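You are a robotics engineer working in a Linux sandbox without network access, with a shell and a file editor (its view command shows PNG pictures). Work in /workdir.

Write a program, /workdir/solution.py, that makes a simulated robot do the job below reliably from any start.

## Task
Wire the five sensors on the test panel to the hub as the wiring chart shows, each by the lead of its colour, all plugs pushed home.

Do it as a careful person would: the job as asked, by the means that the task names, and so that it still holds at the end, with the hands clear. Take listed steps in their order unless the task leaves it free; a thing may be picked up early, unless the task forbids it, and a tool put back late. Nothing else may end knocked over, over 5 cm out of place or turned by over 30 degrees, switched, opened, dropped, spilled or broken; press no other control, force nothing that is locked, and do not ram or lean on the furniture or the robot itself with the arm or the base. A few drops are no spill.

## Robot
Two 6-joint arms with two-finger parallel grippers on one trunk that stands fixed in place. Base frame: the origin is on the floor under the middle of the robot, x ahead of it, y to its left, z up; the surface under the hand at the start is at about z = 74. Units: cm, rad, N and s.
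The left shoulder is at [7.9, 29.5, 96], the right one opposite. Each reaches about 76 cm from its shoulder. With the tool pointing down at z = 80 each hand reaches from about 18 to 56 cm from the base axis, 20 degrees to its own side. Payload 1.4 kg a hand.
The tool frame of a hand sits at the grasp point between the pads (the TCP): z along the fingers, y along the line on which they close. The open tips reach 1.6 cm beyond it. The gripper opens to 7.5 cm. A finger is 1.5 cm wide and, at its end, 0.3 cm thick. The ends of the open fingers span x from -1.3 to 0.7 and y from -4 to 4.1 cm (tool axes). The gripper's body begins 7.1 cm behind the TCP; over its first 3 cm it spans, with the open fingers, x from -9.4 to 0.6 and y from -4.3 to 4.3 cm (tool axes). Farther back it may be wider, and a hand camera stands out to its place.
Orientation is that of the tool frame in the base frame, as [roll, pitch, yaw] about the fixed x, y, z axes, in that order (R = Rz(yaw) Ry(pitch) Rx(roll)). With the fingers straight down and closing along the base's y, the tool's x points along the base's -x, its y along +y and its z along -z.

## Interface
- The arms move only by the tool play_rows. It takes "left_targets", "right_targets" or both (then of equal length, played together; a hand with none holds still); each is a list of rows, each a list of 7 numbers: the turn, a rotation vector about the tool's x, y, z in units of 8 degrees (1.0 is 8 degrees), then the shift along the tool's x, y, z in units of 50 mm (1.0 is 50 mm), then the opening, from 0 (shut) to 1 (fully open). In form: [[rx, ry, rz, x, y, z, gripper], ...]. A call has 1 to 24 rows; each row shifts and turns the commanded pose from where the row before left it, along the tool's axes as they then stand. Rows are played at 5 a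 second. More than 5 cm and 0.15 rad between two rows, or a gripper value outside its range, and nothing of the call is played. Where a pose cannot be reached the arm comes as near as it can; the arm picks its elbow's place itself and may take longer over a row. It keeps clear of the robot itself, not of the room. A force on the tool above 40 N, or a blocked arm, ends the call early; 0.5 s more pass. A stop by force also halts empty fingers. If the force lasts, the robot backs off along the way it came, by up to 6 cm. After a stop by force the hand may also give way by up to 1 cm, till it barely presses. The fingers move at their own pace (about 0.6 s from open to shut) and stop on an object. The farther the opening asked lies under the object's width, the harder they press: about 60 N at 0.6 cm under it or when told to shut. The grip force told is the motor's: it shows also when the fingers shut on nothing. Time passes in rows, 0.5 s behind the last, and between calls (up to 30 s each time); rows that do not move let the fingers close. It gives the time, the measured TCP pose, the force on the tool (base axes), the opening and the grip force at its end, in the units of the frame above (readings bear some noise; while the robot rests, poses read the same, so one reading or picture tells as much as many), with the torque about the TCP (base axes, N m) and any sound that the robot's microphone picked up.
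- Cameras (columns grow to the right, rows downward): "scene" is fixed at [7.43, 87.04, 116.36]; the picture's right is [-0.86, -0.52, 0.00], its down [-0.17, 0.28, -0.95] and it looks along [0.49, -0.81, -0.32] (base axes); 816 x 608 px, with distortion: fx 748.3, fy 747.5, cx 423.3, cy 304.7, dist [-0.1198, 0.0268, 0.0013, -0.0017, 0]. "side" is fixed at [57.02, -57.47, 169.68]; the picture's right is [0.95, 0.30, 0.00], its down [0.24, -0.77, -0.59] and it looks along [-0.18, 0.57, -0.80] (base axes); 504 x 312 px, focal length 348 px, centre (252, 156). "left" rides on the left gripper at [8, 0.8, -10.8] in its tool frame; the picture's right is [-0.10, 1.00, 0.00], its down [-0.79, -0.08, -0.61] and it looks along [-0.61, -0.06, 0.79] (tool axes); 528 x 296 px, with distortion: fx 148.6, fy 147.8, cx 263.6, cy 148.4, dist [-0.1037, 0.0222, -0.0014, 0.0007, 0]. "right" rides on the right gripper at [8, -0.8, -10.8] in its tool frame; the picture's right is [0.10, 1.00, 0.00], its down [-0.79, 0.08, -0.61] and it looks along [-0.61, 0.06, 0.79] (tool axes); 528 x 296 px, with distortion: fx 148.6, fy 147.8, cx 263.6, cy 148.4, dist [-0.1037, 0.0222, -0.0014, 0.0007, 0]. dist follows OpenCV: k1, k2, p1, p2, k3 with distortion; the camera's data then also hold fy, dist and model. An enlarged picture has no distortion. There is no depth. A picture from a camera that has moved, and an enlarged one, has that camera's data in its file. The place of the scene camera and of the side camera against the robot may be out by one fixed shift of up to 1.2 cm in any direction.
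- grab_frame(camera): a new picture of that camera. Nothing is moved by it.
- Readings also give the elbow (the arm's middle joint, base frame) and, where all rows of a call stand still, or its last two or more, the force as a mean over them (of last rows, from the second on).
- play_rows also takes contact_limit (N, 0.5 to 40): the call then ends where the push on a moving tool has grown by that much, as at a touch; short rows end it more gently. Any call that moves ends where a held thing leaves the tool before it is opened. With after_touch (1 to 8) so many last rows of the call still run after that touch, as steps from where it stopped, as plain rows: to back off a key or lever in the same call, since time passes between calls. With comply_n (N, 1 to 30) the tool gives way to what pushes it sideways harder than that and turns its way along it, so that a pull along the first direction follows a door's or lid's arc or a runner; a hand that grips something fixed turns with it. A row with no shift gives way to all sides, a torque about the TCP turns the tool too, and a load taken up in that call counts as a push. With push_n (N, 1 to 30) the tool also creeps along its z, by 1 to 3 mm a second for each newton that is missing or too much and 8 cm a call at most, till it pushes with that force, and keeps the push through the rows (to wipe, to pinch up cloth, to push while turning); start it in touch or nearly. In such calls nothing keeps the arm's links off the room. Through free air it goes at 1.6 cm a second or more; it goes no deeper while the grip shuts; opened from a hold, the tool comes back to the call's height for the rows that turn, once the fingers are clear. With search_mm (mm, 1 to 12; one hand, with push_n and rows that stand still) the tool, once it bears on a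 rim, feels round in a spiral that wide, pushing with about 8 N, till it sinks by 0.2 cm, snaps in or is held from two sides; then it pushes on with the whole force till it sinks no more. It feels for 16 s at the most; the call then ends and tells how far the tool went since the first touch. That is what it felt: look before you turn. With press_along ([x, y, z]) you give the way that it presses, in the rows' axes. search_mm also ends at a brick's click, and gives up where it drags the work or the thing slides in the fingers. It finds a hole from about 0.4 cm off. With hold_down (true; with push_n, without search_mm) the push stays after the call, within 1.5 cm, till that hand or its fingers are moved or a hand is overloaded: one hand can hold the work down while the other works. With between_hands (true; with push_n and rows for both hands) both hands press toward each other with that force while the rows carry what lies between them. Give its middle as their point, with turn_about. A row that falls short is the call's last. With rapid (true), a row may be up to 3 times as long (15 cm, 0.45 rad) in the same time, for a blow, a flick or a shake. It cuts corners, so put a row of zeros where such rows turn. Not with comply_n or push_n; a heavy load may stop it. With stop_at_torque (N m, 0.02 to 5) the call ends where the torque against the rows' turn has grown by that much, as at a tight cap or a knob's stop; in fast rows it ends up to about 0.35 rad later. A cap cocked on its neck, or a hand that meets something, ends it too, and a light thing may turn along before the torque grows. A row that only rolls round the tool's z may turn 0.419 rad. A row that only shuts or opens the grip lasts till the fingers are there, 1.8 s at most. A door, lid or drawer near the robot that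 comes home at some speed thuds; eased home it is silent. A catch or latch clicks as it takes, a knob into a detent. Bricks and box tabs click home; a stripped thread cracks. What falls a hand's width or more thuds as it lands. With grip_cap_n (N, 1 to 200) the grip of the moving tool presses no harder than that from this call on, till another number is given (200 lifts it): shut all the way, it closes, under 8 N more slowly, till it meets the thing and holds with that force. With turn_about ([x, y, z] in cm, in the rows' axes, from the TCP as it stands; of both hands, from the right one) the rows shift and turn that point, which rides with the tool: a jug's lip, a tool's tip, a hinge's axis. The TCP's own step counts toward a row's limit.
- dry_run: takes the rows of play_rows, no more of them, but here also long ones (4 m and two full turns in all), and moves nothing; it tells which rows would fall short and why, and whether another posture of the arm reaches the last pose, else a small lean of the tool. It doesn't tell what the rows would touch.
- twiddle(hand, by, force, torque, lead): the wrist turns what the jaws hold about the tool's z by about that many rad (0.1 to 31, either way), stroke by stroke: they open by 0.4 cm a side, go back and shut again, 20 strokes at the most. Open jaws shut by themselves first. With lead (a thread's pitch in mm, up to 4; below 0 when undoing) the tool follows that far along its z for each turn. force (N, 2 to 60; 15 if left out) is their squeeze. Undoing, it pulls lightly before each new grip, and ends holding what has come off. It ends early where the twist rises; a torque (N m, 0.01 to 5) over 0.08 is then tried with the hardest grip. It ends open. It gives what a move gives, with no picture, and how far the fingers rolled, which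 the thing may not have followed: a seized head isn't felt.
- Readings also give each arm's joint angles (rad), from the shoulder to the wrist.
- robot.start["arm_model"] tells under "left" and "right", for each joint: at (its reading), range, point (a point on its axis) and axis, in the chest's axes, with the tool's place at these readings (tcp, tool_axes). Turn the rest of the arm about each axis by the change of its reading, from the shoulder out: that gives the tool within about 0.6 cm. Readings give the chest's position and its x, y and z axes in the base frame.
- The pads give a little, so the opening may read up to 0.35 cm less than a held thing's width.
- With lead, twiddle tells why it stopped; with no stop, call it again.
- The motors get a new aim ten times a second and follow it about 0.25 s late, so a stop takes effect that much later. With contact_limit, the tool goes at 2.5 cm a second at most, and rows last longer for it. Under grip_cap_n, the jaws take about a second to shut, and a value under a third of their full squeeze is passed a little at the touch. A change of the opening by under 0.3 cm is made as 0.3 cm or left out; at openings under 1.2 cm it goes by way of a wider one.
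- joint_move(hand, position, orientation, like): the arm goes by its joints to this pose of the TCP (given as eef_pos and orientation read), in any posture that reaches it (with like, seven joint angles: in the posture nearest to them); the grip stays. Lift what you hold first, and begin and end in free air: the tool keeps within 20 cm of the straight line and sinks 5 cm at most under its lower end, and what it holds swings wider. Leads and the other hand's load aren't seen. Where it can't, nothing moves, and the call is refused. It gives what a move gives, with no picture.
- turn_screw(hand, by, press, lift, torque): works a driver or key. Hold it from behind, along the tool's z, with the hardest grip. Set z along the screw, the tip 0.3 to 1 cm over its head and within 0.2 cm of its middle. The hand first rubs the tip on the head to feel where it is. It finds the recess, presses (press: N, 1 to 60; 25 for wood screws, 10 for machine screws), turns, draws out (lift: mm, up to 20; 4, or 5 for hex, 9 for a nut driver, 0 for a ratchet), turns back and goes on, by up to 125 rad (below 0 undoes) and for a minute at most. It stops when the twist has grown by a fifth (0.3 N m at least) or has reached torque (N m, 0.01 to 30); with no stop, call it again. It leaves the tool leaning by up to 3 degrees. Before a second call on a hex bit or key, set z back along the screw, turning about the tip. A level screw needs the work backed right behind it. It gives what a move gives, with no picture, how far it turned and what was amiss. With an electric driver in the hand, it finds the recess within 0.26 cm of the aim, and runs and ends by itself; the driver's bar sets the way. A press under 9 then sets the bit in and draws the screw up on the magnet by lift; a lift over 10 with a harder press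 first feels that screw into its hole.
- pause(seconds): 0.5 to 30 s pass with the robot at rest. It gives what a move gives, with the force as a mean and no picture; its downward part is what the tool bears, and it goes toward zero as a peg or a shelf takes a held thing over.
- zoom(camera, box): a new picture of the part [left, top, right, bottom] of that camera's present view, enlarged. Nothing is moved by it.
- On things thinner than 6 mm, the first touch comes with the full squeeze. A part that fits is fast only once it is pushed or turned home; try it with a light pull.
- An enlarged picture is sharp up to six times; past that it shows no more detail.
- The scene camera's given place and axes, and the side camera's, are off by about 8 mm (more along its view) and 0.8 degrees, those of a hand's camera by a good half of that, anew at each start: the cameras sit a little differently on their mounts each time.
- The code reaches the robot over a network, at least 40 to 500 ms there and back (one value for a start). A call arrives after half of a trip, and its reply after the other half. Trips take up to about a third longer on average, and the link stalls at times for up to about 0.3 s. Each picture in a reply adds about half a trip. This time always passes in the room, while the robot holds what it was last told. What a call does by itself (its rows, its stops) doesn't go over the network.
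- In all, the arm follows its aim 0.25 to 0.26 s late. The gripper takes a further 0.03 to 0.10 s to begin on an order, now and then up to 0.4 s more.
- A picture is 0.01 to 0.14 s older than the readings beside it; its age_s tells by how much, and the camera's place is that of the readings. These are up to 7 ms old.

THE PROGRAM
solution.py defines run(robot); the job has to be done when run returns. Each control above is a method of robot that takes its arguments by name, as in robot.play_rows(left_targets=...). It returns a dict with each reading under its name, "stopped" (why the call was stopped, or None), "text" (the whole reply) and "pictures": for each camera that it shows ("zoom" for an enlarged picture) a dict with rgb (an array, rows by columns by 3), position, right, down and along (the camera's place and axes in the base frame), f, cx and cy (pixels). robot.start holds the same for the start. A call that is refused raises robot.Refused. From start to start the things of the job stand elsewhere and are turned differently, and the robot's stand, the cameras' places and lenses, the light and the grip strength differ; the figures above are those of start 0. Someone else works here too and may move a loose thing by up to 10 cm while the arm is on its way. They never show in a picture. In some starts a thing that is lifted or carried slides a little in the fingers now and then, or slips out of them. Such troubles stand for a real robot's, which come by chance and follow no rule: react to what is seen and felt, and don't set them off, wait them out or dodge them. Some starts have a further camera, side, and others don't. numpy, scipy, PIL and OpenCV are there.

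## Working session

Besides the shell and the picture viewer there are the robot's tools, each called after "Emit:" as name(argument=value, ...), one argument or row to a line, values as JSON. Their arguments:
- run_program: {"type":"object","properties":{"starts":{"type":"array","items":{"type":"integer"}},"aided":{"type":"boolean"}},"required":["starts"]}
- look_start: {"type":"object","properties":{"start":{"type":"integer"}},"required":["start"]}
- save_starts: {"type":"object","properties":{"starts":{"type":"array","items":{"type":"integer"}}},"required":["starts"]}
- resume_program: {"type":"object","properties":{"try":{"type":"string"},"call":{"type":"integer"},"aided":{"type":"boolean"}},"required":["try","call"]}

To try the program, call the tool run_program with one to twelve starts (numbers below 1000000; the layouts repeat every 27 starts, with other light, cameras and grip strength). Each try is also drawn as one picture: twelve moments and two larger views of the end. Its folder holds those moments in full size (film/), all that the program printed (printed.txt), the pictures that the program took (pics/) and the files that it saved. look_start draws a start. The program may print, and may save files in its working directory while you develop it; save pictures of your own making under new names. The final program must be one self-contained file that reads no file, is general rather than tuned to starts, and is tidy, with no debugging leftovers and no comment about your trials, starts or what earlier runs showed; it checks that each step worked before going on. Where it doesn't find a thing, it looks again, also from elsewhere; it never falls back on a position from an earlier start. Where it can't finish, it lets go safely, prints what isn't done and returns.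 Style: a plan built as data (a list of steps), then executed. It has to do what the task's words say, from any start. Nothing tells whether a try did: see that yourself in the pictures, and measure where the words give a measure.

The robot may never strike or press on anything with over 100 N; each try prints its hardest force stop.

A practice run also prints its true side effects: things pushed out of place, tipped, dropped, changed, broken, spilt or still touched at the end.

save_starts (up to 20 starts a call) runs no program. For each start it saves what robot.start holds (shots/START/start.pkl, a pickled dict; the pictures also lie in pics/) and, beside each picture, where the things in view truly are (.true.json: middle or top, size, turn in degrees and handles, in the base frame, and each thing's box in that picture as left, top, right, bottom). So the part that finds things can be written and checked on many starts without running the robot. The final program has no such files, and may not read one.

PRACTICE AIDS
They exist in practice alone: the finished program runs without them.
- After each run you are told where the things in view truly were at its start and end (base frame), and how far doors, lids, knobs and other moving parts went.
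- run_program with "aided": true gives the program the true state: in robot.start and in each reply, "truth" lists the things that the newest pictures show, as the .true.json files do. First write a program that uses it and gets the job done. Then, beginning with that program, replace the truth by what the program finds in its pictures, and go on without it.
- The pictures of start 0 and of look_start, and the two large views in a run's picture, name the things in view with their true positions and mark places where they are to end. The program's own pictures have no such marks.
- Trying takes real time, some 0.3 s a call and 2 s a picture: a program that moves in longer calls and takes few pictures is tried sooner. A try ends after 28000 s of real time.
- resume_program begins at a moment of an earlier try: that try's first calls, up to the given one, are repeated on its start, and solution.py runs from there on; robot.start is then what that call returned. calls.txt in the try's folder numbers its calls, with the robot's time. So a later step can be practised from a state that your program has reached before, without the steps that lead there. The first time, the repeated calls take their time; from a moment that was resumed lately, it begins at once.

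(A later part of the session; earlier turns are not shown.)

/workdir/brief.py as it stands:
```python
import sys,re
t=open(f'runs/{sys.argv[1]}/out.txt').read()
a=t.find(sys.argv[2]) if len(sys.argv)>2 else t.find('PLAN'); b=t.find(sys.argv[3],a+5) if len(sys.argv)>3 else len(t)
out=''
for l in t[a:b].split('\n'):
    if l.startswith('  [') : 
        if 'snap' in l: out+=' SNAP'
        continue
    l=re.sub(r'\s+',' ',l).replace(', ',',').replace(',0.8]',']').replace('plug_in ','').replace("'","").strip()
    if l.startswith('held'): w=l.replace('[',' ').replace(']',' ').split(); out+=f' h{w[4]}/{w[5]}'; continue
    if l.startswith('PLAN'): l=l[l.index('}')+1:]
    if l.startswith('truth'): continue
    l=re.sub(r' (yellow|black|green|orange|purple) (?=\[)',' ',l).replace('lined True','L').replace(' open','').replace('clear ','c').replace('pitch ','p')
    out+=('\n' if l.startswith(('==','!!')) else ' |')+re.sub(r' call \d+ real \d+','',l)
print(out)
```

Emit:
run_program(
  starts=[323,324,325,326,327,328],
)

```text
start 323: the program ran to its end; ended at 664 s after 482 calls; force stops 0; side effects: none; picture: runs/028_start323/film.png
truly, at the start (base frame, cm): yellow lead middle [34.3, -13.9, 74.5]; yellow plug middle [42.6, -6.7, 74.7], turned -63.0 degrees; yellow plug middle [44.5, -11.9, 74.8], turned -62.0 degrees; orange lead middle [38.4, -38.6, 74.3]; orange plug middle [49.0, -37.4, 74.7], turned -99.0 degrees; orange plug middle [48.2, -42.9, 74.7], turned -99.0 degrees; green lead middle [51.4, 29.7, 74.3]; green plug middle [61.9, 28.1, 74.7], turned -114.0 degrees; green plug middle [59.7, 23.0, 74.7], turned -114.0 degrees; purple lead middle [41.3, 3.5, 74.3]; purple plug middle [51.4, 7.0, 74.7], turned -86.0 degrees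; purple plug middle [51.8, 1.4, 74.7], turned -86.0 degrees; black lead middle [35.6, -16.0, 74.3]; black plug middle [46.4, -16.6, 74.7], turned -108.0 degrees; black plug middle [44.3, -21.8, 74.7], turned -107.0 degrees
truly, at the end (base frame, cm): yellow lead middle [44.2, 3.0, 76.7]; yellow plug middle [52.6, -3.7, 78.0], turned -90.0 degrees; yellow plug middle [52.6, 10.5, 78.0], turned -89.0 degrees; orange lead middle [44.0, -5.0, 76.4]; orange plug middle [52.6, 5.5, 78.0], turned -90.0 degrees; orange plug middle [52.6, -15.1, 78.0], turned -90.0 degrees; green lead middle [44.7, -10.1, 77.4]; green plug middle [52.6, -20.5, 78.0], turned -91.0 degrees; green plug middle [52.6, 0.1, 78.0], turned -90.0 degrees; purple lead middle [44.5, -16.6, 76.8]; purple plug middle [52.6, -25.5, 78.0], turned -90.0 degrees; purple plug middle [52.6, -7.5, 78.0], turned -90.0 degrees; black lead middle [43.7, -21.0, 76.4]; black plug middle [52.6, -11.3, 78.0], turned -90.0 degrees; black plug middle [52.6, -30.5, 78.0], turned -91.0 degrees
move_lead yellow 36.0 51.0 - the yellow plug slipped out of the fingers
plug_in orange 5 1 - the orange plug slipped out of the fingers

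start 324: the program ran to its end; ended at 863 s after 510 calls; force stops 0; side effects: none; picture: runs/028_start324/film.png
truly, at the start (base frame, cm): yellow lead middle [30.1, 8.0, 74.3]; yellow plug middle [40.3, 4.8, 74.7], turned -122.0 degrees; yellow plug middle [37.2, 0.1, 74.7], turned -123.0 degrees; orange lead middle [36.6, -28.4, 74.3]; orange plug middle [47.0, -26.0, 74.7], turned -92.0 degrees; orange plug middle [46.8, -31.6, 74.7], turned -92.0 degrees; green lead middle [55.1, 32.4, 74.3]; green plug middle [62.8, 39.2, 74.7], turned -57.0 degrees; green plug middle [65.8, 34.5, 74.7], turned -57.0 degrees; purple lead middle [29.8, 20.1, 74.6]; purple plug middle [39.2, 21.0, 74.9], turned 103.0 degrees; purple plug middle [38.9, 15.3, 74.7], turned 56.0 degrees; black lead middle [30.8, -5.2, 74.3]; black plug middle [41.4, -6.6, 74.7], turned -113.0 degrees; black plug middle [39.2, -11.8, 74.7], turned -113.0 degrees
truly, at the end (base frame, cm): yellow lead middle [39.3, 18.0, 76.7]; yellow plug middle [47.6, 11.3, 78.0], turned -90.0 degrees; yellow plug middle [47.6, 25.5, 78.0], turned -90.0 degrees; orange lead middle [39.0, 10.0, 76.5]; orange plug middle [47.6, 20.5, 78.0], turned -90.0 degrees; orange plug middle [47.6, -0.1, 78.0], turned -90.0 degrees; green lead middle [39.9, 4.8, 77.6]; green plug middle [47.6, -5.5, 78.0], turned -90.0 degrees; green plug middle [47.6, 15.1, 78.0], turned -90.0 degrees; purple lead middle [41.8, -2.2, 77.1]; purple plug middle [47.6, -10.5, 78.0], turned 90.0 degrees; purple plug middle [47.6, 7.5, 78.0], turned 90.0 degrees; black lead middle [38.7, -6.0, 76.4]; black plug middle [47.6, 3.7, 78.0], turned -90.0 degrees; black plug middle [47.6, -15.5, 78.0], turned -90.0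 degrees
move_lead yellow 36.0 51.0 - the yellow plug slipped out of the fingers
plug_in black P 1 - the black plug slipped out of the fingers

start 325: the program ran to its end; ended at 678 s after 486 calls; force stops 0; side effects: none; picture: runs/028_start325/film.png
truly, at the start (base frame, cm): yellow lead middle [36.5, -4.3, 74.3]; yellow plug middle [47.0, -2.7, 74.7], turned -97.0 degrees; yellow plug middle [46.4, -8.3, 74.7], turned -97.0 degrees; orange lead middle [41.2, -35.9, 74.3]; orange plug middle [51.6, -33.3, 74.7], turned -91.0 degrees; orange plug middle [51.5, -38.9, 74.7], turned -91.0 degrees; green lead middle [34.9, 25.4, 74.3]; green plug middle [45.5, 26.7, 74.7], turned -98.0 degrees; green plug middle [44.7, 21.1, 74.7], turned -98.0 degrees; purple lead middle [36.2, 9.4, 74.3]; purple plug middle [46.7, 7.6, 74.7], turned -115.0 degrees; purple plug middle [44.4, 2.5, 74.7], turned -115.0 degrees; black lead middle [29.7, -19.6, 74.3]; black plug middle [37.4, -12.2, 74.7], turned -61.0 degrees; black plug middle [40.1, -17.1, 74.7], turned -61.0 degrees
truly, at the end (base frame, cm): yellow lead middle [39.2, 8.0, 76.9]; yellow plug middle [47.6, 1.3, 78.0], turned -90.0 degrees; yellow plug middle [47.6, 15.5, 78.0], turned -89.0 degrees; orange lead middle [39.4, 0.5, 76.7]; orange plug middle [47.6, -10.1, 78.0], turned -90.0 degrees; orange plug middle [47.6, 10.5, 78.0], turned 74.0 degrees; green lead middle [39.5, -4.9, 78.2]; green plug middle [47.6, -15.5, 78.0], turned -90.0 degrees; green plug middle [47.6, 5.1, 78.0], turned -90.0 degrees; purple lead middle [39.5, -11.6, 76.8]; purple plug middle [47.6, -20.5, 78.0], turned -90.0 degrees; purple plug middle [47.6, -2.5, 78.0], turned -89.0 degrees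; black lead middle [38.7, -16.0, 76.5]; black plug middle [47.6, -6.3, 78.0], turned -90.0 degrees; black plug middle [47.6, -25.5, 78.0], turned -90.0 degrees
plug_in orange 5 1 - the orange plug slipped out of the fingers
plug_in orange 5 1 - the orange plug slipped out of the fingers

start 326: the program ran to its end; ended at 1423 s after 810 calls; force stops 0; side effects: none; picture: runs/028_start326/film.png
truly, at the start (base frame, cm): yellow lead middle [35.7, 4.5, 74.3]; yellow plug middle [46.3, 3.4, 74.7], turned -111.0 degrees; yellow plug middle [44.3, -1.9, 74.7], turned -111.0 degrees; orange lead middle [39.5, -32.7, 74.3]; orange plug middle [49.9, -30.2, 74.7], turned -92.0 degrees; orange plug middle [49.8, -35.8, 74.7], turned -92.0 degrees; green lead middle [38.5, 37.5, 74.3]; green plug middle [48.9, 35.0, 74.7], turned -118.0 degrees; green plug middle [46.2, 30.1, 74.7], turned -118.0 degrees; purple lead middle [32.8, 20.9, 74.3]; purple plug middle [43.0, 17.9, 74.7], turned -121.0 degrees; purple plug middle [40.1, 13.1, 74.7], turned -121.0 degrees; black lead middle [27.4, -13.6, 74.3]; black plug middle [35.8, -7.1, 74.7], turned -68.0 degrees; black plug middle [38.0, -12.3, 74.7], turned -68.0 degrees
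truly, at the end (base frame, cm): yellow lead middle [38.9, 14.9, 77.1]; yellow plug middle [47.6, 6.3, 77.9], turned -91.0 degrees; yellow plug middle [47.6, 20.5, 78.0], turned -90.0 degrees; orange lead middle [42.8, 3.4, 77.5]; orange plug middle [47.6, -5.0, 78.0], turned 88.0 degrees; orange plug middle [47.6, 15.5, 78.0], turned 91.0 degrees; green lead middle [39.4, 0.0, 78.1]; green plug middle [47.6, 10.1, 78.0], turned 124.0 degrees; green plug middle [47.6, -10.5, 78.0], turned 89.0 degrees; purple lead middle [39.0, -5.8, 76.9]; purple plug middle [47.6, -15.5, 78.0], turned -91.0 degrees; purple plug middle [47.6, 2.5, 78.0], turned 90.0 degrees; black lead middle [38.7, -11.1, 76.2]; black plug middle [47.6, -1.3, 77.9], turned -90.0 degrees; black plug middle [47.6, -20.5, 78.0], turned -91.0 degrees
plug_in orange 5 1 - the orange plug slipped out of the fingers
plug_in green C 1 - the green plug slipped out of the fingers
plug_in green C 1 - the green plug is no longer seen where it lay
plug_in orange 5 1 - the orange plug did not snap into 5

start 327: the program ran to its end; ended at 749 s after 480 calls; force stops 0; side effects: none; picture: runs/028_start327/film.png
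truly, at the start (base frame, cm): yellow lead middle [33.6, 5.3, 74.3]; yellow plug middle [43.4, 9.4, 74.7], turned -83.0 degrees; yellow plug middle [44.1, 3.8, 74.7], turned -82.0 degrees; orange lead middle [48.7, -31.0, 74.3]; orange plug middle [55.4, -22.7, 74.7], turned -54.0 degrees; orange plug middle [58.7, -27.2, 74.7], turned -54.0 degrees; green lead middle [41.6, 37.5, 74.3]; green plug middle [51.7, 41.0, 74.7], turned -86.0 degrees; green plug middle [52.1, 35.4, 74.7], turned -86.0 degrees; purple lead middle [40.9, 16.7, 74.3]; purple plug middle [51.6, 16.7, 74.7], turned -105.0 degrees; purple plug middle [50.2, 11.3, 74.7], turned -105.0 degrees; black lead middle [40.5, -15.1, 74.3]; black plug middle [49.1, -8.8, 74.7], turned -69.0 degrees; black plug middle [51.2, -14.0, 74.7], turned -69.0 degrees
truly, at the end (base frame, cm): yellow lead middle [44.3, 18.1, 76.7]; yellow plug middle [52.6, 11.3, 78.0], turned -90.0 degrees; yellow plug middle [52.6, 25.5, 78.0], turned -90.0 degrees; orange lead middle [44.0, 10.0, 76.3]; orange plug middle [52.6, 20.5, 78.0], turned -89.0 degrees; orange plug middle [52.6, -0.1, 78.0], turned -91.0 degrees; green lead middle [44.7, 4.9, 77.3]; green plug middle [52.6, -5.5, 78.0], turned -90.0 degrees; green plug middle [52.6, 15.1, 78.0], turned -90.0 degrees; purple lead middle [44.5, -1.6, 76.8]; purple plug middle [52.6, -10.5, 78.0], turned -91.0 degrees; purple plug middle [52.6, 7.5, 78.0], turned -90.0 degrees; black lead middle [43.7, -6.0, 76.3]; black plug middle [52.6, 3.7, 78.0], turned -90.0 degrees; black plug middle [52.6, -15.5, 78.0], turned -90.0 degrees
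move_lead yellow 36.0 51.0 - the yellow plug slipped out of the fingers
plug_in green 1 1 - the green plug slipped out of the fingers

start 328: the program ran to its end; ended at 701 s after 510 calls; force stops 0; side effects: none; picture: runs/028_start328/film.png
truly, at the start (base frame, cm): yellow lead middle [36.3, -12.5, 74.5]; yellow plug middle [45.9, -8.1, 74.7], turned -79.0 degrees; yellow plug middle [46.9, -13.0, 74.8], turned -80.0 degrees; orange lead middle [35.3, -37.8, 74.3]; orange plug middle [43.4, -30.8, 74.7], turned -64.0 degrees; orange plug middle [45.8, -35.9, 74.7], turned -64.0 degrees; green lead middle [40.3, 21.3, 74.3]; green plug middle [50.6, 18.8, 74.7], turned -119.0 degrees; green plug middle [47.9, 13.9, 74.7], turned -119.0 degrees; purple lead middle [39.9, 4.1, 74.3]; purple plug middle [50.4, 5.6, 74.7], turned -97.0 degrees; purple plug middle [49.7, 0.0, 74.7], turned -97.0 degrees; black lead middle [39.6, -16.1, 74.3]; black plug middle [50.0, -18.8, 74.7], turned -119.0 degrees; black plug middle [47.1, -23.6, 74.7], turned -117.0 degrees
truly, at the end (base frame, cm): yellow lead middle [44.3, 3.1, 76.8]; yellow plug middle [52.6, -3.7, 78.0], turned -90.0 degrees; yellow plug middle [52.6, 10.5, 78.0], turned -90.0 degrees; orange lead middle [44.0, -5.0, 76.4]; orange plug middle [52.6, 5.5, 78.0], turned -90.0 degrees; orange plug middle [52.6, -15.1, 78.0], turned -90.0 degrees; green lead middle [44.7, -10.2, 77.3]; green plug middle [52.6, -20.5, 78.0], turned -90.0 degrees; green plug middle [52.6, 0.1, 78.0], turned -90.0 degrees; purple lead middle [44.5, -16.6, 76.8]; purple plug middle [52.6, -25.5, 78.0], turned -90.0 degrees; purple plug middle [52.6, -7.5, 78.0], turned -89.0 degrees;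 black lead middle [43.7, -21.0, 76.3]; black plug middle [52.6, -11.3, 78.0], turned -90.0 degrees; black plug middle [52.6, -30.5, 78.0], turned -90.0 degrees
plug_in black P 1 - the black plug slipped out of the fingers
plug_in purple D 1 - the purple plug slipped out of the fingers
```

```bash
cd /workdir && python3 brief.py 028_start326 | cut -c1-900
```

```text
 | [(move_lead,yellow,36.0,51.0),(plug_in,black,P,1),(plug_in,black,4,1),(plug_in,purple,3,1),(plug_in,purple,D,1),(plug_in,orange,5,1),(plug_in,orange,B,1),(plug_in,green,1,1),(plug_in,green,C,1),(plug_in,yellow,A,1),(plug_in,yellow,2,1)]
== move_lead yellow 36.0 51.0 0 |saw 30 [([-5.5,-4.1],-21),([-3.4,1.1],-21)] |placed 35 [-0. 0.04 0. ] p0 c0.64 None |took left [0] 3.0 [-0.32 0. -0.07] p-0 |put ([-11.0,43.5],1) |saw 36 [([-17.6,51.8],42),([-11.0,43.2],18)]
== find_leads 0 |saw 39 [([-9.7,11.2],-32),([-6.8,16.0],-32)] |saw 39 [([-14.2,-9.8],22),([-12.1,-15.0],22)] |saw 44 [([-10.8,43.1],18)] |saw 44 [([-1.0,33.1],-28),([-3.7,28.2],-27)] |saw 48 [([-0.4,-38.2],0),([-0.2,-32.7],-1)] |saw 51 [([-17.7,51.8],42),([-11.0,43.2],18)] | [(plug_in,black,P,1),(plug_in,black,4,1),(plug_in,purple,3,1),(plug_in,purple,D,1),(plug_in,orange,5,1),(plug_in,orange,B,1),(plug_in,green,1,1),(plug_in,green,C,1),(plug_in,yellow,A,1),(plug_in,yellow,2,1)]
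== black P 1 0 |saw 54 [([-14.2,-10.0],23),([-12.0,-15.2],24)] |placed 59 [ 0.18 -0.06 0. ] p0 c0.53 None |took right [0] 3.0 [ 0.05 0. -0.07] p-0 h0.1/0.42 h0.05/0.39 h0.03/0.42 h0.23/0.39 |L 0.08 [-1.75 -0.01 0.01] SNAP
== black 4 1 0 |saw 64 [([-13.0,-10.4],62)] |placed 68 [-0. -0.28 0. ] p0 c0.58 None |took right [0] 3.0 [-0.35 0. -0.07] p-0 h-0.33/0.28 h-0.28/0.26 h0.18/0.22 h0.08/0.30 |L 0.08 [-1.63 -0.13 -0. ] SNAP
== purple 3 1 0 |saw 73 [([-6.9,16.1],-31),([-9.8,11.4],-32)] |placed 78 [ 0.25 -0.04 0. ] p0 c0.69 None |took left [0] 3.0 [-0.19 0. -0.07] p-0 h0.18/0.72 h0.18/0.71 h0.18/0.73 h0.23/0.76 |L 0.08 [-1.7 -0.02 -0.01] SNAP
== purple D 1 0 |saw 83 [([-6.3,13.7],39)] |placed 87 [ 0.06 -0.2 0. ] p0 c0.67 None |took right [0] 3.0 [ 0.1 0. -0.07] p-0 h0.13/0.76 h0.12/0.76 |NO SIGHT 90 h0.15/0.78 h0.12/0.80 |L 0.08 [-1.74 -0.16 0.1 ] SNAP
== orange 5 1 0 |saw 92 [([-0.3,-38.4],-1),([-0.1,-32.8],-2)] |placed 97 [0.25 0.16 0. ] p0 c0.71 None |took right [0] 3.0 [-0.13 0. -0.07] p-0 |SABOTAGE slip at ([-10.9,-11.7,41.5],-167)
!! FAILED the orange plug slipped out of the fingers
== orange 5 1 1 |saw 102 [([-15.8,-14.2],77),([-9.6,-17.5],73)] |placed 107 [1.82 0.93 2.55] p6 c0.69 RAISED None |took right [16] 3.0 [0.05 0. 0.47] p-0 |put ([-11.0,5.0,0.7],1) |saw 108 [([-11.2,4.7],0),([-11.0,2.1],18)] |placed 113 [ 0.25 -0.2 0. ] p0 c0.68 None |took left [0] 2.3 [-0.23 0. -0.07] p0 h0.2/0.72 h0.2/0.73 h0.18/0.73 h0.18/0.74 |L 0.08 [-1.7 0.19 -0.12] h0.18/0.74 h0.18/0.73 h0.2/0.73 h0.18/0.72 |L 0.25 [-1.6 -0.08 0.37] SNAP
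== orange B 1 0 |saw 122 [([-10.3,4.1],43)] |placed 126 [ 0.06 -0.12 0. ] p0 c0.69 None |took left [0] 3.0 [-0.37 0. -0.07] p-0 h0.1/0.72 h0.18/0.73 h0.12/0.74 h0.18/0.72 |L 0.08 [-1.67 0.11 -0.01] SNAP
== green 1 1 0 |saw 131 [([-3.6,28.3],-27),([-0.9,33.2],-28)] |placed 136 [ 0.12 -0.12 0. ] p0 c0.65 None |took left [0] 3.0 [-0.19 0. -0.07] p0 h0.23/0.65 h0.2/0.69 h0.18/0.73 h0.15/0.73 |L 0.08 [-1.74 0.14 -0.06] SNAP
== green C 1 0 |saw 141 [([-7.3,23.4],48)] |NO SIGHT 144 |placed 145 [-0.09 -0.01 0. ] p0 c0.61 None |took left [0] 3.0 [ 0.02 0. -0.07] p-0 |SABOTAGE slip at ([-8.3,-10.4,10.3],-176)
!! FAILED the green plug slipped out of the fingers
== green C 1 1 |saw 146 [([-7.6,-7.4],-54)] |placed 150 [ 0.3 -0.23 0.72] p-26 c0.32 None
!! FAILED the green plug is no longer seen where it lay
== green C 1 2 |saw 151 [([-7.4,-7.6],-53)] |placed 155 [0.11 0.11 0.66] p-20 c0.58 None |took right [5] 0.0 [-0.47 -0.19 0.65] p-17 |put ([-8.0,18.0],1) |saw 156 [([-7.1,25.1],5)] |placed 160 [ 0.12 -0.12 0. ] p0 c0.70 None |took left [0] 2.1 [-0.22 0. -0.07] p-0 h0.18/0.70 h0.18/0.70 h0.18/0.70 h0.23/0.72 |L 0.08 [-1.67 0.14 -0.03] SNAP
== yellow A 1 0 |saw 165 [([-17.6,51.7],42),([-11.0,43.1],18)] |placed 170 [ 0.19 -0.12 0. ] p0 c0.68 None |took left [0] 3.0 [-0.16 0. -0.07] p-0 h0.18/0.71 h0.18/0.72 h0.25/0.73 h0.2/0.72 |L 0.08 [-1.66 -0.04 0.06] SNAP
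== yellow 2 1 0 |saw 175 [([-15.4,36.5],82)] |NO SIGHT 178 |placed 179 [0.12 0.08 0. ] p0 c0.68 None |took left [0] 3.0 [-0.29 0. -0.07] p-0 h0.18/0.72 h0.23/0.71 h0.23/0.71 h0.28/0.73 |L 0.08 [-1.73 -0.08 0.05] SNAP
== inspect 0 |depth 184 A yellow -0.06 |depth 184 B orange None |depth 184 1 green None |depth 185 2 yellow -0.06 |depth 185 3 purple None |depth 185 4 black 0.11 |depth 186 5 orange None |depth 186 C green -0.0 |depth 186 D purple 0.0 |depth 187 P black -0.06 |depth 188 B orange None |depth 188 1 green None |depth 189 B orange None |depth 189 1 green None |depth 190 B orange None |depth 190 1 green None |depth 191 3 purple None |depth 191 5 orange None | [(plug_in,orange,B,1),(plug_in,orange,5,1),(plug_in,green,1,1),(plug_in,purple,3,1)]
== orange B 1 0 |saw 192 [([-1.8,25.5],-15)] |saw 195 [([-1.8,25.7],-15)] |placed 200 [-0. 0.04 0. ] p0 c0.68 None |took left [0] 3.0 [-0.15 0. -0.07] p-0 h0.23/0.72 h0.2/0.73 h0.2/0.73 h0.23/0.72 |L 0.08 [-1.72 0.1 0.03] SNAP
== orange 5 1 0 |saw 205 [([-7.4,15.8],62)] |placed 209 [ 0.44 -0.07 0.15] p-4 c0.42 None |took left [0] 0.0 [-0.36 0. 0.07] p-1 h0.03/0.57 h-0.03/0.50 h0./0.46 h0.03/0.48 |lined False 0.08 [-1.83 -0.38 0.06] h0.03/0.48 h0.05/0.47 h0.05/0.46 h0.03/0.48 |L 0.25 [-1.84 0.04 0.26] h0.03/0.51 h-0.03/0.49 h-0.03/0.47 h0./0.48 |L -0.1 [-1.73 -0.01 -0.12]
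!! FAILED the orange plug did not snap into 5 |put ([-8.0,23.0],1)
== orange 5 1 1 |saw 222 [([-9.7,23.4],15)] |placed 226 [ 0.06 -0.12 0. ] p0 c0.58 None |took left [8] 2.5 [-0.12 0. -0.08] p0 |put ([-11.0,23.0],1) |saw 227 [([-11.8,22.7],29)] |placed 231 [ 0. -0.04 0. ] p0 c0.57 None |took left [0] 0.0 [-0.38 0. -0.07] p-0 h0.1/0.63 h0.2/0.64 h0.2/0.66 h0.23/0.66 |L 0.08 [-1.8 0.03 0.09] SNAP
== green 1 1 0 |saw 236 [([-11.6,-1.1],51)] |placed 240 [ 0.06 -0.08 0. ] p0 c0.69 None |took right [0] 2.7 [-0.36 0. -0.07] p-0 h0.25/0.69 h0.23/0.48 h0.42/0.43 h0.28/0.47 |L 0.08 [-1.52 0.07 0.14] SNAP
== purple 3 1 0 |saw 245 [([-8.5,1.0],78)] |placed 249 [ 0.06 -0.08 0. ] p0 c0.67 None |took right [0] 3.0 [-0.69 0. -0.05] p-2 h0.15/0.76 h0.15/0.75 h0.18/0.59 h0.1/0.58 |L 0.08 [-1.7 0.17 0.02] SNAP
== inspect 0 |depth 254 A yellow None |depth 254 B orange None |depth 254 1 green -0.01 |depth 255 2 yellow 0.17 |depth 255 3 purple -0.0 |depth 255 4 black 0.25 |depth 256 5 orange -0.08 |depth 256 C green -0.0 |depth 256 D purple 0.0 |depth 257 P black -0.01 |depth 258 A yellow None |depth 258 B orange 0.24 |depth 259 A yellow None |depth 259 B orange 0.19 |depth 260 4 black 0.12 |depth 261 A yellow None |depth 261 B orange 0.19
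== press_again B 0 | [(plug_in,yellow,A,1)]
== yellow A 1 0 |saw 264 [([-7.2,15.3],-49)] |placed 268 [ 0.13 -0.04 0. ] p0 c0.66 None |took left [0] 3.0 [-0.22 0. -0.07] p-0 |NO SIGHT 269 h0.28/0.60 |NO SIGHT 270 h0.25/0.61 h0.25/0.62 h0.33/0.64 |L 0.08 [-1.81 0.08 -0.1 ] SNAP
== inspect 0 |depth 273 A yellow -0.01 |depth 273 B orange -0.01 |depth 273 1 green -0.0 |depth 274 2 yellow 0.11 |depth 274 3 purple -0.0 |depth 274 4 black 0.24 |depth 275 5 orange -0.08 |depth 275 C green -0.0 |depth 275 D purple 0.0 |depth 276 P black -0.01 |depth 277 4 black 0.17 |END calls 810 real 3438 |
```

View /workdir/runs/028_start326/film.png

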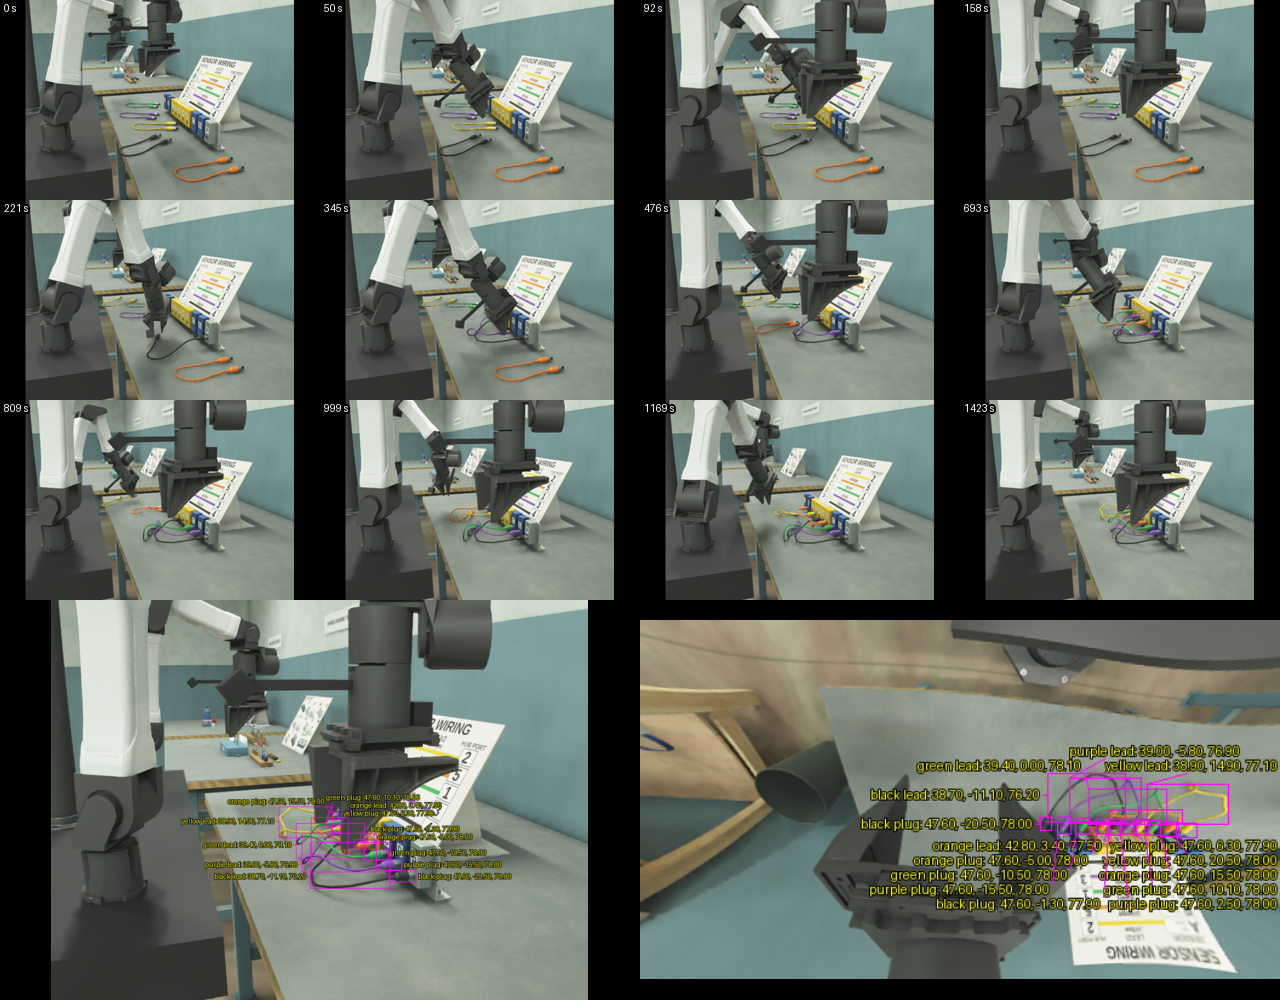

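```bash
cd /workdir && grep -n "pop\|^==\|!!\|took\|SABO" runs/028_start326/out.txt | cut -c1-170 | sed -n 14,70p; grep -c "pop" runs/02[0-8]*/out.txt | grep -v ":0"
```

```text
161:== plug_in purple D 1 0 call 192 real 660
173:   took right [0] open 3.0 [ 0.1   0.   -0.07] pitch -0
193:== plug_in orange 5 1 0 call 224 real 790
203:   took right [0] open 3.0 [-0.13  0.   -0.07] pitch -0
206:   SABOTAGE slip at ([-10.9, -11.7, 41.5], -167)
211:!! FAILED the orange plug slipped out of the fingers
214:== plug_in orange 5 1 1 call 246 real 879
230:   took right [16] open 3.0 [0.05 0.   0.47] pitch -0
247:   took left [0] open 2.3 [-0.23  0.   -0.07] pitch 0
278:== plug_in orange B 1 0 call 316 real 1148
288:   took left [0] open 3.0 [-0.37  0.   -0.07] pitch -0
307:== plug_in green 1 1 0 call 345 real 1258
317:   took left [0] open 3.0 [-0.19  0.   -0.07] pitch 0
336:== plug_in green C 1 0 call 375 real 1366
347:   took left [0] open 3.0 [ 0.02  0.   -0.07] pitch -0
349:   SABOTAGE slip at ([-8.3, -10.4, 10.3], -176)
354:!! FAILED the green plug slipped out of the fingers
357:== plug_in green C 1 1 call 395 real 1448
364:!! FAILED the green plug is no longer seen where it lay
365:== plug_in green C 1 2 call 405 real 1486
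375:   took right [5] open 0.0 [-0.47 -0.19  0.65] pitch -17
376:  [418 t=711.0 play_rows r n=18 ] [42.35, 11.07, 78.35] F=[-3.6, -11.6, 3.5] gap=1.41  ['heard: pop, pop', 'stops so far: 4']
377:  [419 t=713.4 play_rows r n=7 ] [39.6, 28.07, 80.54] F=[-0.9, 0.3, -0.7] gap=1.41  ['heard: pop, pop', 'stops so far: 4']
394:   took left [0] open 2.1 [-0.22  0.   -0.07] pitch -0
414:== plug_in yellow A 1 0 call 456 real 1809
425:   took left [0] open 3.0 [-0.16  0.   -0.07] pitch -0
444:== plug_in yellow 2 1 0 call 487 real 1932
455:   took left [0] open 3.0 [-0.29  0.   -0.07] pitch -0
474:== inspect 0 call 516 real 2058
505:== plug_in orange B 1 0 call 535 real 2122
519:   took left [0] open 3.0 [-0.15  0.   -0.07] pitch -0
538:== plug_in orange 5 1 0 call 571 real 2260
550:   took left [0] open 0.0 [-0.36  0.    0.07] pitch -1
551:  [587 t=1017.7 play_rows l n=15 ] [42.46, -4.2, 82.6] F=[-0.9, 1.5, 0.1] gap=1.41  ['heard: pop', 'stops so far: 7']
586:!! FAILED the orange plug did not snap into 5
593:== plug_in orange 5 1 1 call 624 real 2625
603:   took left [8] open 2.5 [-0.12  0.   -0.08] pitch 0
619:   took left [0] open 0.0 [-0.38  0.   -0.07] pitch -0
638:== plug_in green 1 1 0 call 670 real 2874
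649:   took right [0] open 2.7 [-0.36  0.   -0.07] pitch -0
668:== plug_in purple 3 1 0 call 700 real 2998
682:   took right [0] open 3.0 [-0.69  0.   -0.05] pitch -2
701:== inspect 0 call 733 real 3152
732:== press_again B 0 call 754 real 3212
746:== plug_in yellow A 1 0 call 768 real 3266
756:   took left [0] open 3.0 [-0.22  0.   -0.07] pitch -0
777:== inspect 0 call 797 real 3396
runs/021_start133/out.txt:1
runs/021_start214/out.txt:2
runs/022_start133/out.txt:1
runs/022_start241/out.txt:2
runs/022_start300/out.txt:2
runs/022_start304/out.txt:1
runs/022_start305/out.txt:2
runs/022_start306/out.txt:1
runs/022_start307/out.txt:2
runs/027_start321/out.txt:2
runs/028_start326/out.txt:3
```

```bash
cd /workdir && cat src/b_panel.py src/e_chart.py; sed -n 60,209p src/d_plug.py
```

```text
# The panel's frame: origin in the middle hub port, x into the face, y to the left, z up.
SOCKETS = {"A": 18.0, "B": 13.0, "1": 7.6, "2": 3.8, "3": 0.0, "4": -3.8, "5": -7.6,
           "C": -13.0, "D": -18.0, "P": -23.0}
SOCKET_HEIGHT = 4.0
PANEL_BOX = ([-0.2, -26.7, -4.5], [5.0, 21.7, 6.5])
LABEL = (2.0, 2.1, 2.41)
BORE = 0.445


def face_outline():
    """Points and outward normals on the edges of the labels and the bores."""
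    points, normals, is_bore = [], [], []
    width, height, lift = LABEL
    for y in SOCKETS.values():
        for t in np.linspace(-0.38, 0.38, 5):
            for s in (-1, 1):
                points += [[0, y + s * width / 2, lift + t * height], [0, y + t * width, lift + s * height / 2]]
                normals += [[0, s, 0], [0, 0, s]]
                is_bore += [False, False]
        for a in np.linspace(0, 2 * np.pi, 12, endpoint=False):
            points.append([0, y + BORE * np.cos(a), BORE * np.sin(a)])
            normals.append([0, np.cos(a), np.sin(a)])
            is_bore.append(True)
    return np.array(points), np.array(normals, float), np.array(is_bore)


FACE_POINTS, FACE_NORMALS, FACE_BORE = face_outline()


def face_pattern(y, z):
    """Weights for yellow, blue and white at these places of the face."""
    label = np.zeros(y.shape, bool)
    socket, sensor = label.copy(), label.copy()
    for name, at in SOCKETS.items():
        label |= (abs(y - at) < LABEL[0] / 2) & (abs(z - LABEL[2]) < LABEL[1] / 2)
        socket |= np.hypot(y - at, z) < 0.95
        if name in "ABCD":
            sensor |= (abs(y - at) < 1.5) & (abs(z - 1.75) < 3.5)
    hub = (abs(y) < 9.65) & (abs(z - 1.7) < 3.45)
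    near = (y > -26) & (y < 22) & (abs(z - 1.7) < 5.5)
    plain = ~(label | socket)
    yellow = np.where(hub, np.where(plain, 1.0, -2.0), -1.0 * near)
    blue = np.where(sensor, np.where(plain, 1.5, -1.5), np.where(hub, -1.5, -0.3 * near))
    white = np.where(label, 1.5, -0.5 * (hub | sensor))
    return np.dstack([yellow, blue, white]).astype(np.float32)


def face_colours(picture):
    red, green, blue = cv2.split(picture.smooth)
    top = np.maximum(np.maximum(red, green), blue) + 0.1
    low = np.minimum(np.minimum(red, green), blue)
    return np.dstack([ramp((np.minimum(red, green) - blue) / top, 0.15, 0.35) * (red < 1.55 * green),
                      ramp((blue - red) / top, 0.22, 0.4) * ramp((blue - green) / top, 0.1, 0.22) * (green > red),
                      ramp(low, 0.6, 0.9) * ramp(low / top, 0.5, 0.65)]).astype(np.float32)


def match_face(picture, guess, wide):
    """The panel's pose in the camera's frame, roughly, by its pattern of colours."""
    cell = 0.3
    span_y, span_z = (48, 24) if wide else (34, 13)
    y, z = np.meshgrid(np.arange(-span_y, span_y, cell), np.arange(-span_z, span_z, cell))
    seen = sample(face_colours(picture), picture.pixels(carry(guess, np.dstack([0 * y, y, z]))))
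    u, v = np.meshgrid(np.arange(-27, 27, cell), np.arange(-8, 9, cell))

    def place(u, v, roll, scale, slant):
        depth = scale * (1 - slant * u)
        return (np.cos(roll) * u + np.sin(roll) * v) / depth, (np.cos(roll) * v - np.sin(roll) * u) / depth

    def score(shape):
        fit = cv2.matchTemplate(seen, face_pattern(*place(u, v, *shape)), cv2.TM_CCORR) / shape[1]
        _, top, _, at = cv2.minMaxLoc(fit)
        return top, shape, at

    rolls, scales = (np.arange(-9, 10, 3), np.arange(0.76, 1.3, 0.06)) if wide else ((-3, 0, 3), (0.95, 1, 1.05))
    best = max(score((rad(r), s, 0.0)) for r in rolls for s in scales)
    for step in (1, 0.5):
        for change in np.diag([rad(1.5), 0.03, 0.003])[::-1] * step:
            for sign in (-1, 1):
                while (other := score(tuple(best[1] + sign * change)))[0] > best[0]:
                    best = other
    _, shape, (column, row) = best
    u, v = (a.ravel() for a in np.meshgrid([-14, -5, 5, 14], [-1.0, 4.0]))
    model = np.c_[0 * u, np.transpose(place(u, v, *shape))]
    found = np.c_[0 * u, u + 27 - span_y + column * cell, v + 8 - span_z + row * cell]
    target = picture.pixels(carry(guess, found))
    pixel = np.linalg.norm(guess[:3, 3]) / picture.f

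    def misfit(six):
        return np.r_[(picture.pixels(carry(guess @ twist(six), model)) - target).ravel() * pixel, six[:3] * 2]

    return guess @ twist(least_squares(misfit, np.zeros(6)).x)


def fit_face(picture, guess, reaches=(0.7, 0.5, 0.3, 0.2, 0.15)):
    """Refine the panel's pose on its edges: the pose, its covariance and how many edges agree."""
    white, bright = picture.smooth.min(2), picture.smooth.max(2)
    kinds = np.c_[FACE_BORE, ~FACE_BORE & (FACE_NORMALS[:, 1] != 0), ~FACE_BORE & (FACE_NORMALS[:, 1] == 0)]
    for reach in reaches:
        steps = np.linspace(-reach, reach, 21)
        lines = picture.pixels(carry(guess, FACE_POINTS[:, None] + FACE_NORMALS[:, None] * steps[:, None]))
        profile = np.where(FACE_BORE[:, None], sample(bright, lines), -sample(white, lines))
        at, slope = peaks(np.gradient(profile, axis=1) / (steps[1] - steps[0]))
        usable = (slope > 0.8) & picture.inside(lines).all(1)
        if usable.sum() < 25:
            return guess, np.eye(6), 0
        points, normals = FACE_POINTS[usable], FACE_NORMALS[usable]
        edge = picture.pixels(carry(guess, points + normals * (steps[0] + at[usable] * (steps[1] - steps[0]))[:, None]))
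        along = picture.pixels(carry(guess, points + np.cross(normals, [0.01, 0, 0]))) - lines[usable, 10]
        across = unit(along[:, ::-1] * [1, -1])
        across *= np.sign(((lines[usable, -1] - lines[usable, 0]) * across).sum(1))[:, None]

        def misfit(x):
            """x holds the change of pose, and how far blur has moved each kind of edge."""
            gaps = ((picture.pixels(carry(guess @ twist(x), points)) - edge) * across).sum(1) + kinds[usable] @ x[6:]
            return np.r_[gaps, x[:8] * [10, 10, 10, 0.2, 0.2, 0.2, 2, 2], 10 * (x[8] - x[7])]

        pixel = np.median(np.linalg.norm(lines[usable, -1] - lines[usable, 0], axis=1)) / (2 * reach)
        fit = least_squares(misfit, np.zeros(9), loss="cauchy", f_scale=max(0.4, 0.25 * reach * pixel), x_scale="jac")
        guess = guess @ twist(fit.x)
    agree = abs(fit.fun) < 0.6
    spread = np.linalg.inv(fit.jac[agree].T @ fit.jac[agree] + 1e-3 * np.eye(9))[:6, :6]
    return guess, 0.5 ** 2 * spread, int(agree[:-9].sum())



# The chart's frame: origin in the middle of its third bar, x to the right, y down the sheet.
BAR_LENGTH, ROW_PITCH = 21.0, 4.07
COLUMNS = {"ABCDP": -19.2, "12345": 13.05}
CHART_BOX = ([-24.5, -18.5, -1.0], [20.5, 22.0, 16.0])


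def find_bar(picture, colour):
    """The two ends of the straight bar of this colour that is printed on white, or None."""
    light = picture.smooth.min(2) / np.percentile(picture.smooth.min(2), 98)
    if colour == "black":
        ink = ndimage.binary_opening(picture.smooth.max(2) < 0.5 * np.percentile(picture.smooth.min(2), 98), np.ones((2, 2)))
    else:
        ink = tint(picture, colour) > 0.2
    best, longest = None, 30
    for outline in cv2.findContours(ink.astype(np.uint8), cv2.RETR_LIST, cv2.CHAIN_APPROX_NONE)[0]:
        middle, size, angle = cv2.minAreaRect(outline)
        along, across = turn([0, 0, rad(angle + 90 * (size[1] > size[0]))])[:2, :2].T
        ends = middle + np.outer([-0.5, 0.5], along * (max(size) + 1))
        if max(size) > max(longest, 7 * min(size)) and picture.inside(ends, 4).all():
            line = np.linspace(*ends, 25)
            beside = sample(light, np.array([line + k * across * (min(size) / 2 + 2.5) for k in (-1, 1)]))
            if np.median(beside, 1).min() > 0.62:
                best, longest = ends, max(size)
    return best


def find_chart(picture):
    """The chart's pose and its colours from top to bottom, or None."""
    bars = {colour: find_bar(picture, colour) for colour in COLOURS}
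    if any(ends is None for ends in bars.values()):
        return None
    rays = {colour: unit(picture.rays(ends) @ picture.frame[:3, :3].T) for colour, ends in bars.items()}
    colours = sorted(COLOURS, key=lambda colour: -rays[colour][:, 2].sum())
    seen = np.concatenate([bars[colour][::1 if np.cross(*rays[colour])[2] < 0 else -1] for colour in colours])
    model = np.array([[side * BAR_LENGTH / 2, row * ROW_PITCH, 0] for row in range(-2, 3) for side in (-1, 1)])
    _, spin, place = cv2.solvePnP(model, picture.rays(seen)[:, :2].copy(), np.eye(3), None, flags=cv2.SOLVEPNP_SQPNP)
    chart = picture.frame @ pose(turn(spin), place.ravel())
    return (chart, colours) if abs(picture.project(carry(chart, model)) - seen).max() < 4 else None


def glyph(sign):
    """A sign as it is printed on the chart, in cells of 1 mm."""
    canvas = np.zeros((200, 200), np.uint8)
    cv2.putText(canvas, sign, (50, 150), cv2.FONT_HERSHEY_SIMPLEX, 4, 255, 17)
    left, top, width, height = cv2.boundingRect(canvas)
    width += 14 * sign.isalpha() - 4
    sheet = np.zeros((120, 120), np.float32)
    sheet[10:110, 60 - width // 2:][:, :width] = cv2.resize(canvas[top:top + height, left:left + width], (width, 100))
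    return cv2.GaussianBlur(cv2.resize(sheet, (30, 30), interpolation=cv2.INTER_AREA), (0, 0), 1.2)


def read_column(picture, chart, signs):
    """The signs in one column of the chart from top to bottom, or None if they are not clear."""
    x, y = np.meshgrid(np.arange(-20, 21) / 10 + COLUMNS[signs], np.arange(-19, 20) / 10 - 0.75)
    likeness = []
    for row in range(-2, 3):
        ink = -sample(picture.smooth.min(2), picture.project(carry(chart, np.dstack([x, y + row * ROW_PITCH, 0 * x]))))
        likeness.append([cv2.matchTemplate(ink, glyph(sign), cv2.TM_CCOEFF_NORMED).max() for sign in signs])
    totals = sorted((np.array(likeness)[range(5), order].sum(), order) for order in permutations(range(5)))
    (second, _), (best, order) = totals[-2:]
    return [signs[k] for k in order] if best > 3.0 and best - second > 0.12 else None


def find_plugs(picture, colour, height, visible):
    """All plugs of a colour that lie at this height where visible(points) holds: (score, pose), best first."""
    eye, cell = picture.frame[:3, 3], 0.2
    x, y = np.meshgrid(*[np.arange(-45, 45, cell) + eye[k] for k in (0, 1)])
    plane = np.dstack([x, y, 0 * x + height])
    pixels = picture.project(plane)
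    seen = sample(tint(picture, colour), pixels)
    blob = cv2.GaussianBlur(cv2.morphologyEx(seen, cv2.MORPH_OPEN, np.ones((4, 4))), (0, 0), 2.5)
    blob -= cv2.morphologyEx(blob, cv2.MORPH_OPEN, np.ones((15, 15)))
    tops = (blob == cv2.dilate(blob, np.ones((5, 5)))) & (blob > 0.15) & picture.inside(pixels, 8)
    centres = plane[tops][np.argsort(-blob[tops])]
    matches = [match_plug(picture, colour, centre, rad(np.arange(0, 360, 12.0)), 0.8) for centre in centres[visible(centres)][:30]]
    plugs = []
    for score, plug in sorted(matches, key=lambda match: -match[0]):
        if score > 0.4 and all(np.linalg.norm(plug[:3, 3] - other[:3, 3]) > 1.4 for _, other in plugs):
            plugs.append(match_plug(picture, colour, plug[:3, 3], yaw_of(plug) + rad(np.arange(-9, 10, 3.0)), 0.2))
    return sorted([match for match in plugs if match[0] > 0.55], key=lambda match: -match[0])


def plug_edges(eye, colour, held):
    """Points on the edges that a plug shows to an eye in its frame, the ways out across them, and which bound what colour.

    A black plug's lower edges are left out, as they merge with its shadow.
    """
    reach, ahead = np.hypot(eye[1], eye[2]), np.array([1.0, 0, 0])
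    facing, limb = np.arctan2(eye[2], eye[1]), np.arccos(min(RADIUS / reach, 0.7))
    edges = []

    def add(alongs, radius, angles, outward, inside):
        for x, angle in product(alongs, angles):
            radial = np.array([0, np.cos(facing + angle), np.sin(facing + angle)])
            point = x * ahead + radius * radial
            out = unit(np.cross(np.cross(ahead, radial) if outward else ahead, eye - point))
            if outward or colour != "black" or radial[2] > -0.3 or x > NOSE:
                edges.append((point, out * np.sign(out @ (outward * ahead if outward else radial)), inside))

    if held:
        add([REAR], RADIUS, rad(np.r_[95:160:8, 265:200:-8]), -1, colour)
    else:
        add([COLLAR], RADIUS, rad(np.linspace(-45, 45, 9)), 1, colour)
        add([NOSE], RADIUS, rad(np.linspace(-45, 45, 5)), 1, "metal")
        add(np.linspace(-0.7, 0.9, 5), RADIUS, (-limb, limb), 0, colour)
        add((-1.8, -2.0), 0.35, (-limb, limb), 0, colour)
        add((-2.2, -2.4), 0.31, (-limb, limb), 0, colour)
        add((1.4, 1.9), RADIUS, (-limb, limb), 0, "metal")
        add((2.8, 3.05) if abs(eye[0]) < reach else (), 0.38, (-limb, limb), 0, "black")
    return [np.array(column) for column in zip(*edges)]


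def edge_strengths(picture, colour, plugs, blur, held):
    """How clearly each edge of a plug shows (0 to 1), for each of these poses."""
    eye = carry(inverse(plugs[len(plugs) // 2]), picture.frame[:3, 3])
    points, outs, inside = plug_edges(eye, colour, held)
    width = max(blur, 1.3 * np.linalg.norm(eye) / picture.f)
    inner, outer = (picture.project((points + k * width * outs) @ plugs[:, :3, :3].swapaxes(1, 2) + plugs[:, None, :3, 3])
                    for k in (-1, 1))
    steps = abs(np.log((sample(picture.smooth, inner, np.nan) + 0.1) / (sample(picture.smooth, outer, np.nan) + 0.1))).max(-1)
    for name in {colour, "black"}:
        steps = np.where(inside == name, sample(tint(picture, name), inner, np.nan) - sample(tint(picture, name), outer, np.nan), steps)
    return np.nan_to_num(np.tanh(1.5 * np.maximum(steps, 0)))


def climb(score, steps, rounds):
    """Search, from coarse to fine, for the twist that scores best; steps are the first steps of its six parts."""
    best = np.zeros(6)
    for count, scale in rounds:
        grid = np.array(list(product(*[np.arange(-count, count + 1) * step * scale if step else [0] for step in steps])))
        scores = score(best + grid, scale)
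        best = best + grid[scores.argmax()]
    return best, scores.max()


def twists(sixes):
    frames = np.tile(np.eye(4), (len(sixes), 1, 1))
    frames[:, :3, :3], frames[:, :3, 3] = Rotation.from_rotvec(sixes[:, :3]).as_matrix(), sixes[:, 3:]
    return frames


def fit_held(pictures, colour, guesses):
    """How a held plug is off from its poses guessed for these pictures (a twist), and how clearly it shows."""
    def score(sixes, scale):
        seen = [edge_strengths(picture, colour, guess @ twists(sixes), 0.08 * scale, True)
                for picture, guess in zip(pictures, guesses)]
        return np.mean(seen, (0, 2)) - 0.03 * np.sum((sixes[:, 3:] / [0.5, 0.2, 0.7]) ** 2, 1)

    return climb(score, [0, 0, 0, 0.15, 0.02, 0.1], [(8, 1), (2, 0.5), (2, 0.25)])


def fit_plug(picture, colour, guess, turns=(0, 5)):
    """A plug's pose near guess, by its edges, and how clearly it shows; turns are the steps of pitch and yaw."""
    def score(sixes, scale):
        return edge_strengths(picture, colour, guess @ twists(sixes), 0.16 * scale, False).mean(1)

    six, clearness = climb(score, [0, *rad(turns), 0.25, 0.16, 0], [(3, 1), (2, 0.5), (2, 0.25)])
    return guess @ twist(six), clearness


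def resting_height(plug):
    """The height of a plug's middle over the table, when it lies level or is tipped onto one of its ends."""
    return RADIUS * np.cos(pitch_of(plug)) + max(-end * np.sin(pitch_of(plug)) for end in (REAR, NOSE))


def along_ray(picture, plug, height):
    """The pose at another height that looks the same in a picture."""
    ray = picture.frame[:3, 3] - plug[:3, 3]
    return shifted(plug, ray * (height - plug[2, 3]) / ray[2])


def height_from(first, plug, second, same):
    """The height at which the lines of sight from two pictures, each to a pose that fits it, pass closest."""
    rays = np.c_[first.frame[:3, 3] - plug[:3, 3], second.frame[:3, 3] - same[:3, 3]]
    return plug[2, 3] + rays[2, 0] * np.linalg.lstsq(rays, (same - plug)[:3, 3], rcond=None)[0][0]


def place_plug(steep, aside, behind, colour, plug):
    """The pose of a plug, how clearly it shows and whether it rests on the table.

    The steep picture shows it as if it lay level on the table. The one from aside tells its pitch and
    the one from behind its yaw; it counts as raised only if both pairs of pictures say so.
    """
    table, heights = plug[2, 3] - RADIUS, plug[2, 3] + np.arange(-0.8, 4.1, 0.4)

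    def best_fit(picture, guesses, turns):
        fits = [fit_plug(picture, colour, guess, turns) for guess in guesses]
        return max(fits, key=lambda fit: fit[1] - 0.02 * np.linalg.norm((fit[0] - plug)[:3, 3]))[0]

    best = best_fit(behind, [along_ray(steep, shifted(plug, y * plug[:3, 1]), z) for z in heights[::2] for y in (-1, 0, 1)], (0, 5))
    leaning = best_fit(aside, [aimed(along_ray(behind, best, z)[:3, 3], yaw_of(best), rad(-5)) for z in heights], (6, 0))
    best, _ = fit_plug(behind, colour, aimed(best[:3, 3], yaw_of(best), pitch_of(leaning)), (0, 3))
    leaning, clearness = fit_plug(aside, colour, aimed(leaning[:3, 3], yaw_of(best), pitch_of(leaning)), (2, 0))
    is_level = clearness < 0.4 or -2.5 < np.degrees(pitch_of(leaning)) < (7.5 if colour == "black" else 3)
    best = aimed(best[:3, 3], yaw_of(best), 0.0 if is_level else pitch_of(leaning))
    height = min(height_from(steep, plug, behind, best), height_from(aside, leaning, behind, best) + 0.25)
    rests = height < table + resting_height(best) + 0.7
    best = along_ray(behind, best, table + resting_height(best) if rests else height)
    return *fit_plug(behind, colour, best, (0, 2)), rests


def free_opening(picture, colour, plug, along):
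    """How wide the fingers can be, to come down at a place along a plug clear of all other leads; 0 if they cannot."""
    x, y = np.meshgrid(np.arange(-1.2, 1.9, 0.1) + along, np.arange(-30, 31) / 10)
    pixels = picture.project(carry(plug, np.dstack([x, y, 0 * x])))
    seen = {other: sample(tint(picture, other), pixels) for other in COLOURS}
    seen["black"] = (seen["black"] - np.median(seen["black"][abs(y) > 1])) / 2.2
    foreign = np.max([seen[other] * ((abs(y) > 1) | ((x < COLLAR) & (other not in (colour, "black")))) for other in COLOURS], 0)
    taken = ndimage.binary_opening(foreign > 0.5, np.ones((3, 3)))
    opening = min(2 * abs(y[taken]).min(initial=3) - 0.7, 3.0)
    return opening if opening > 2.0 else 0.0
```

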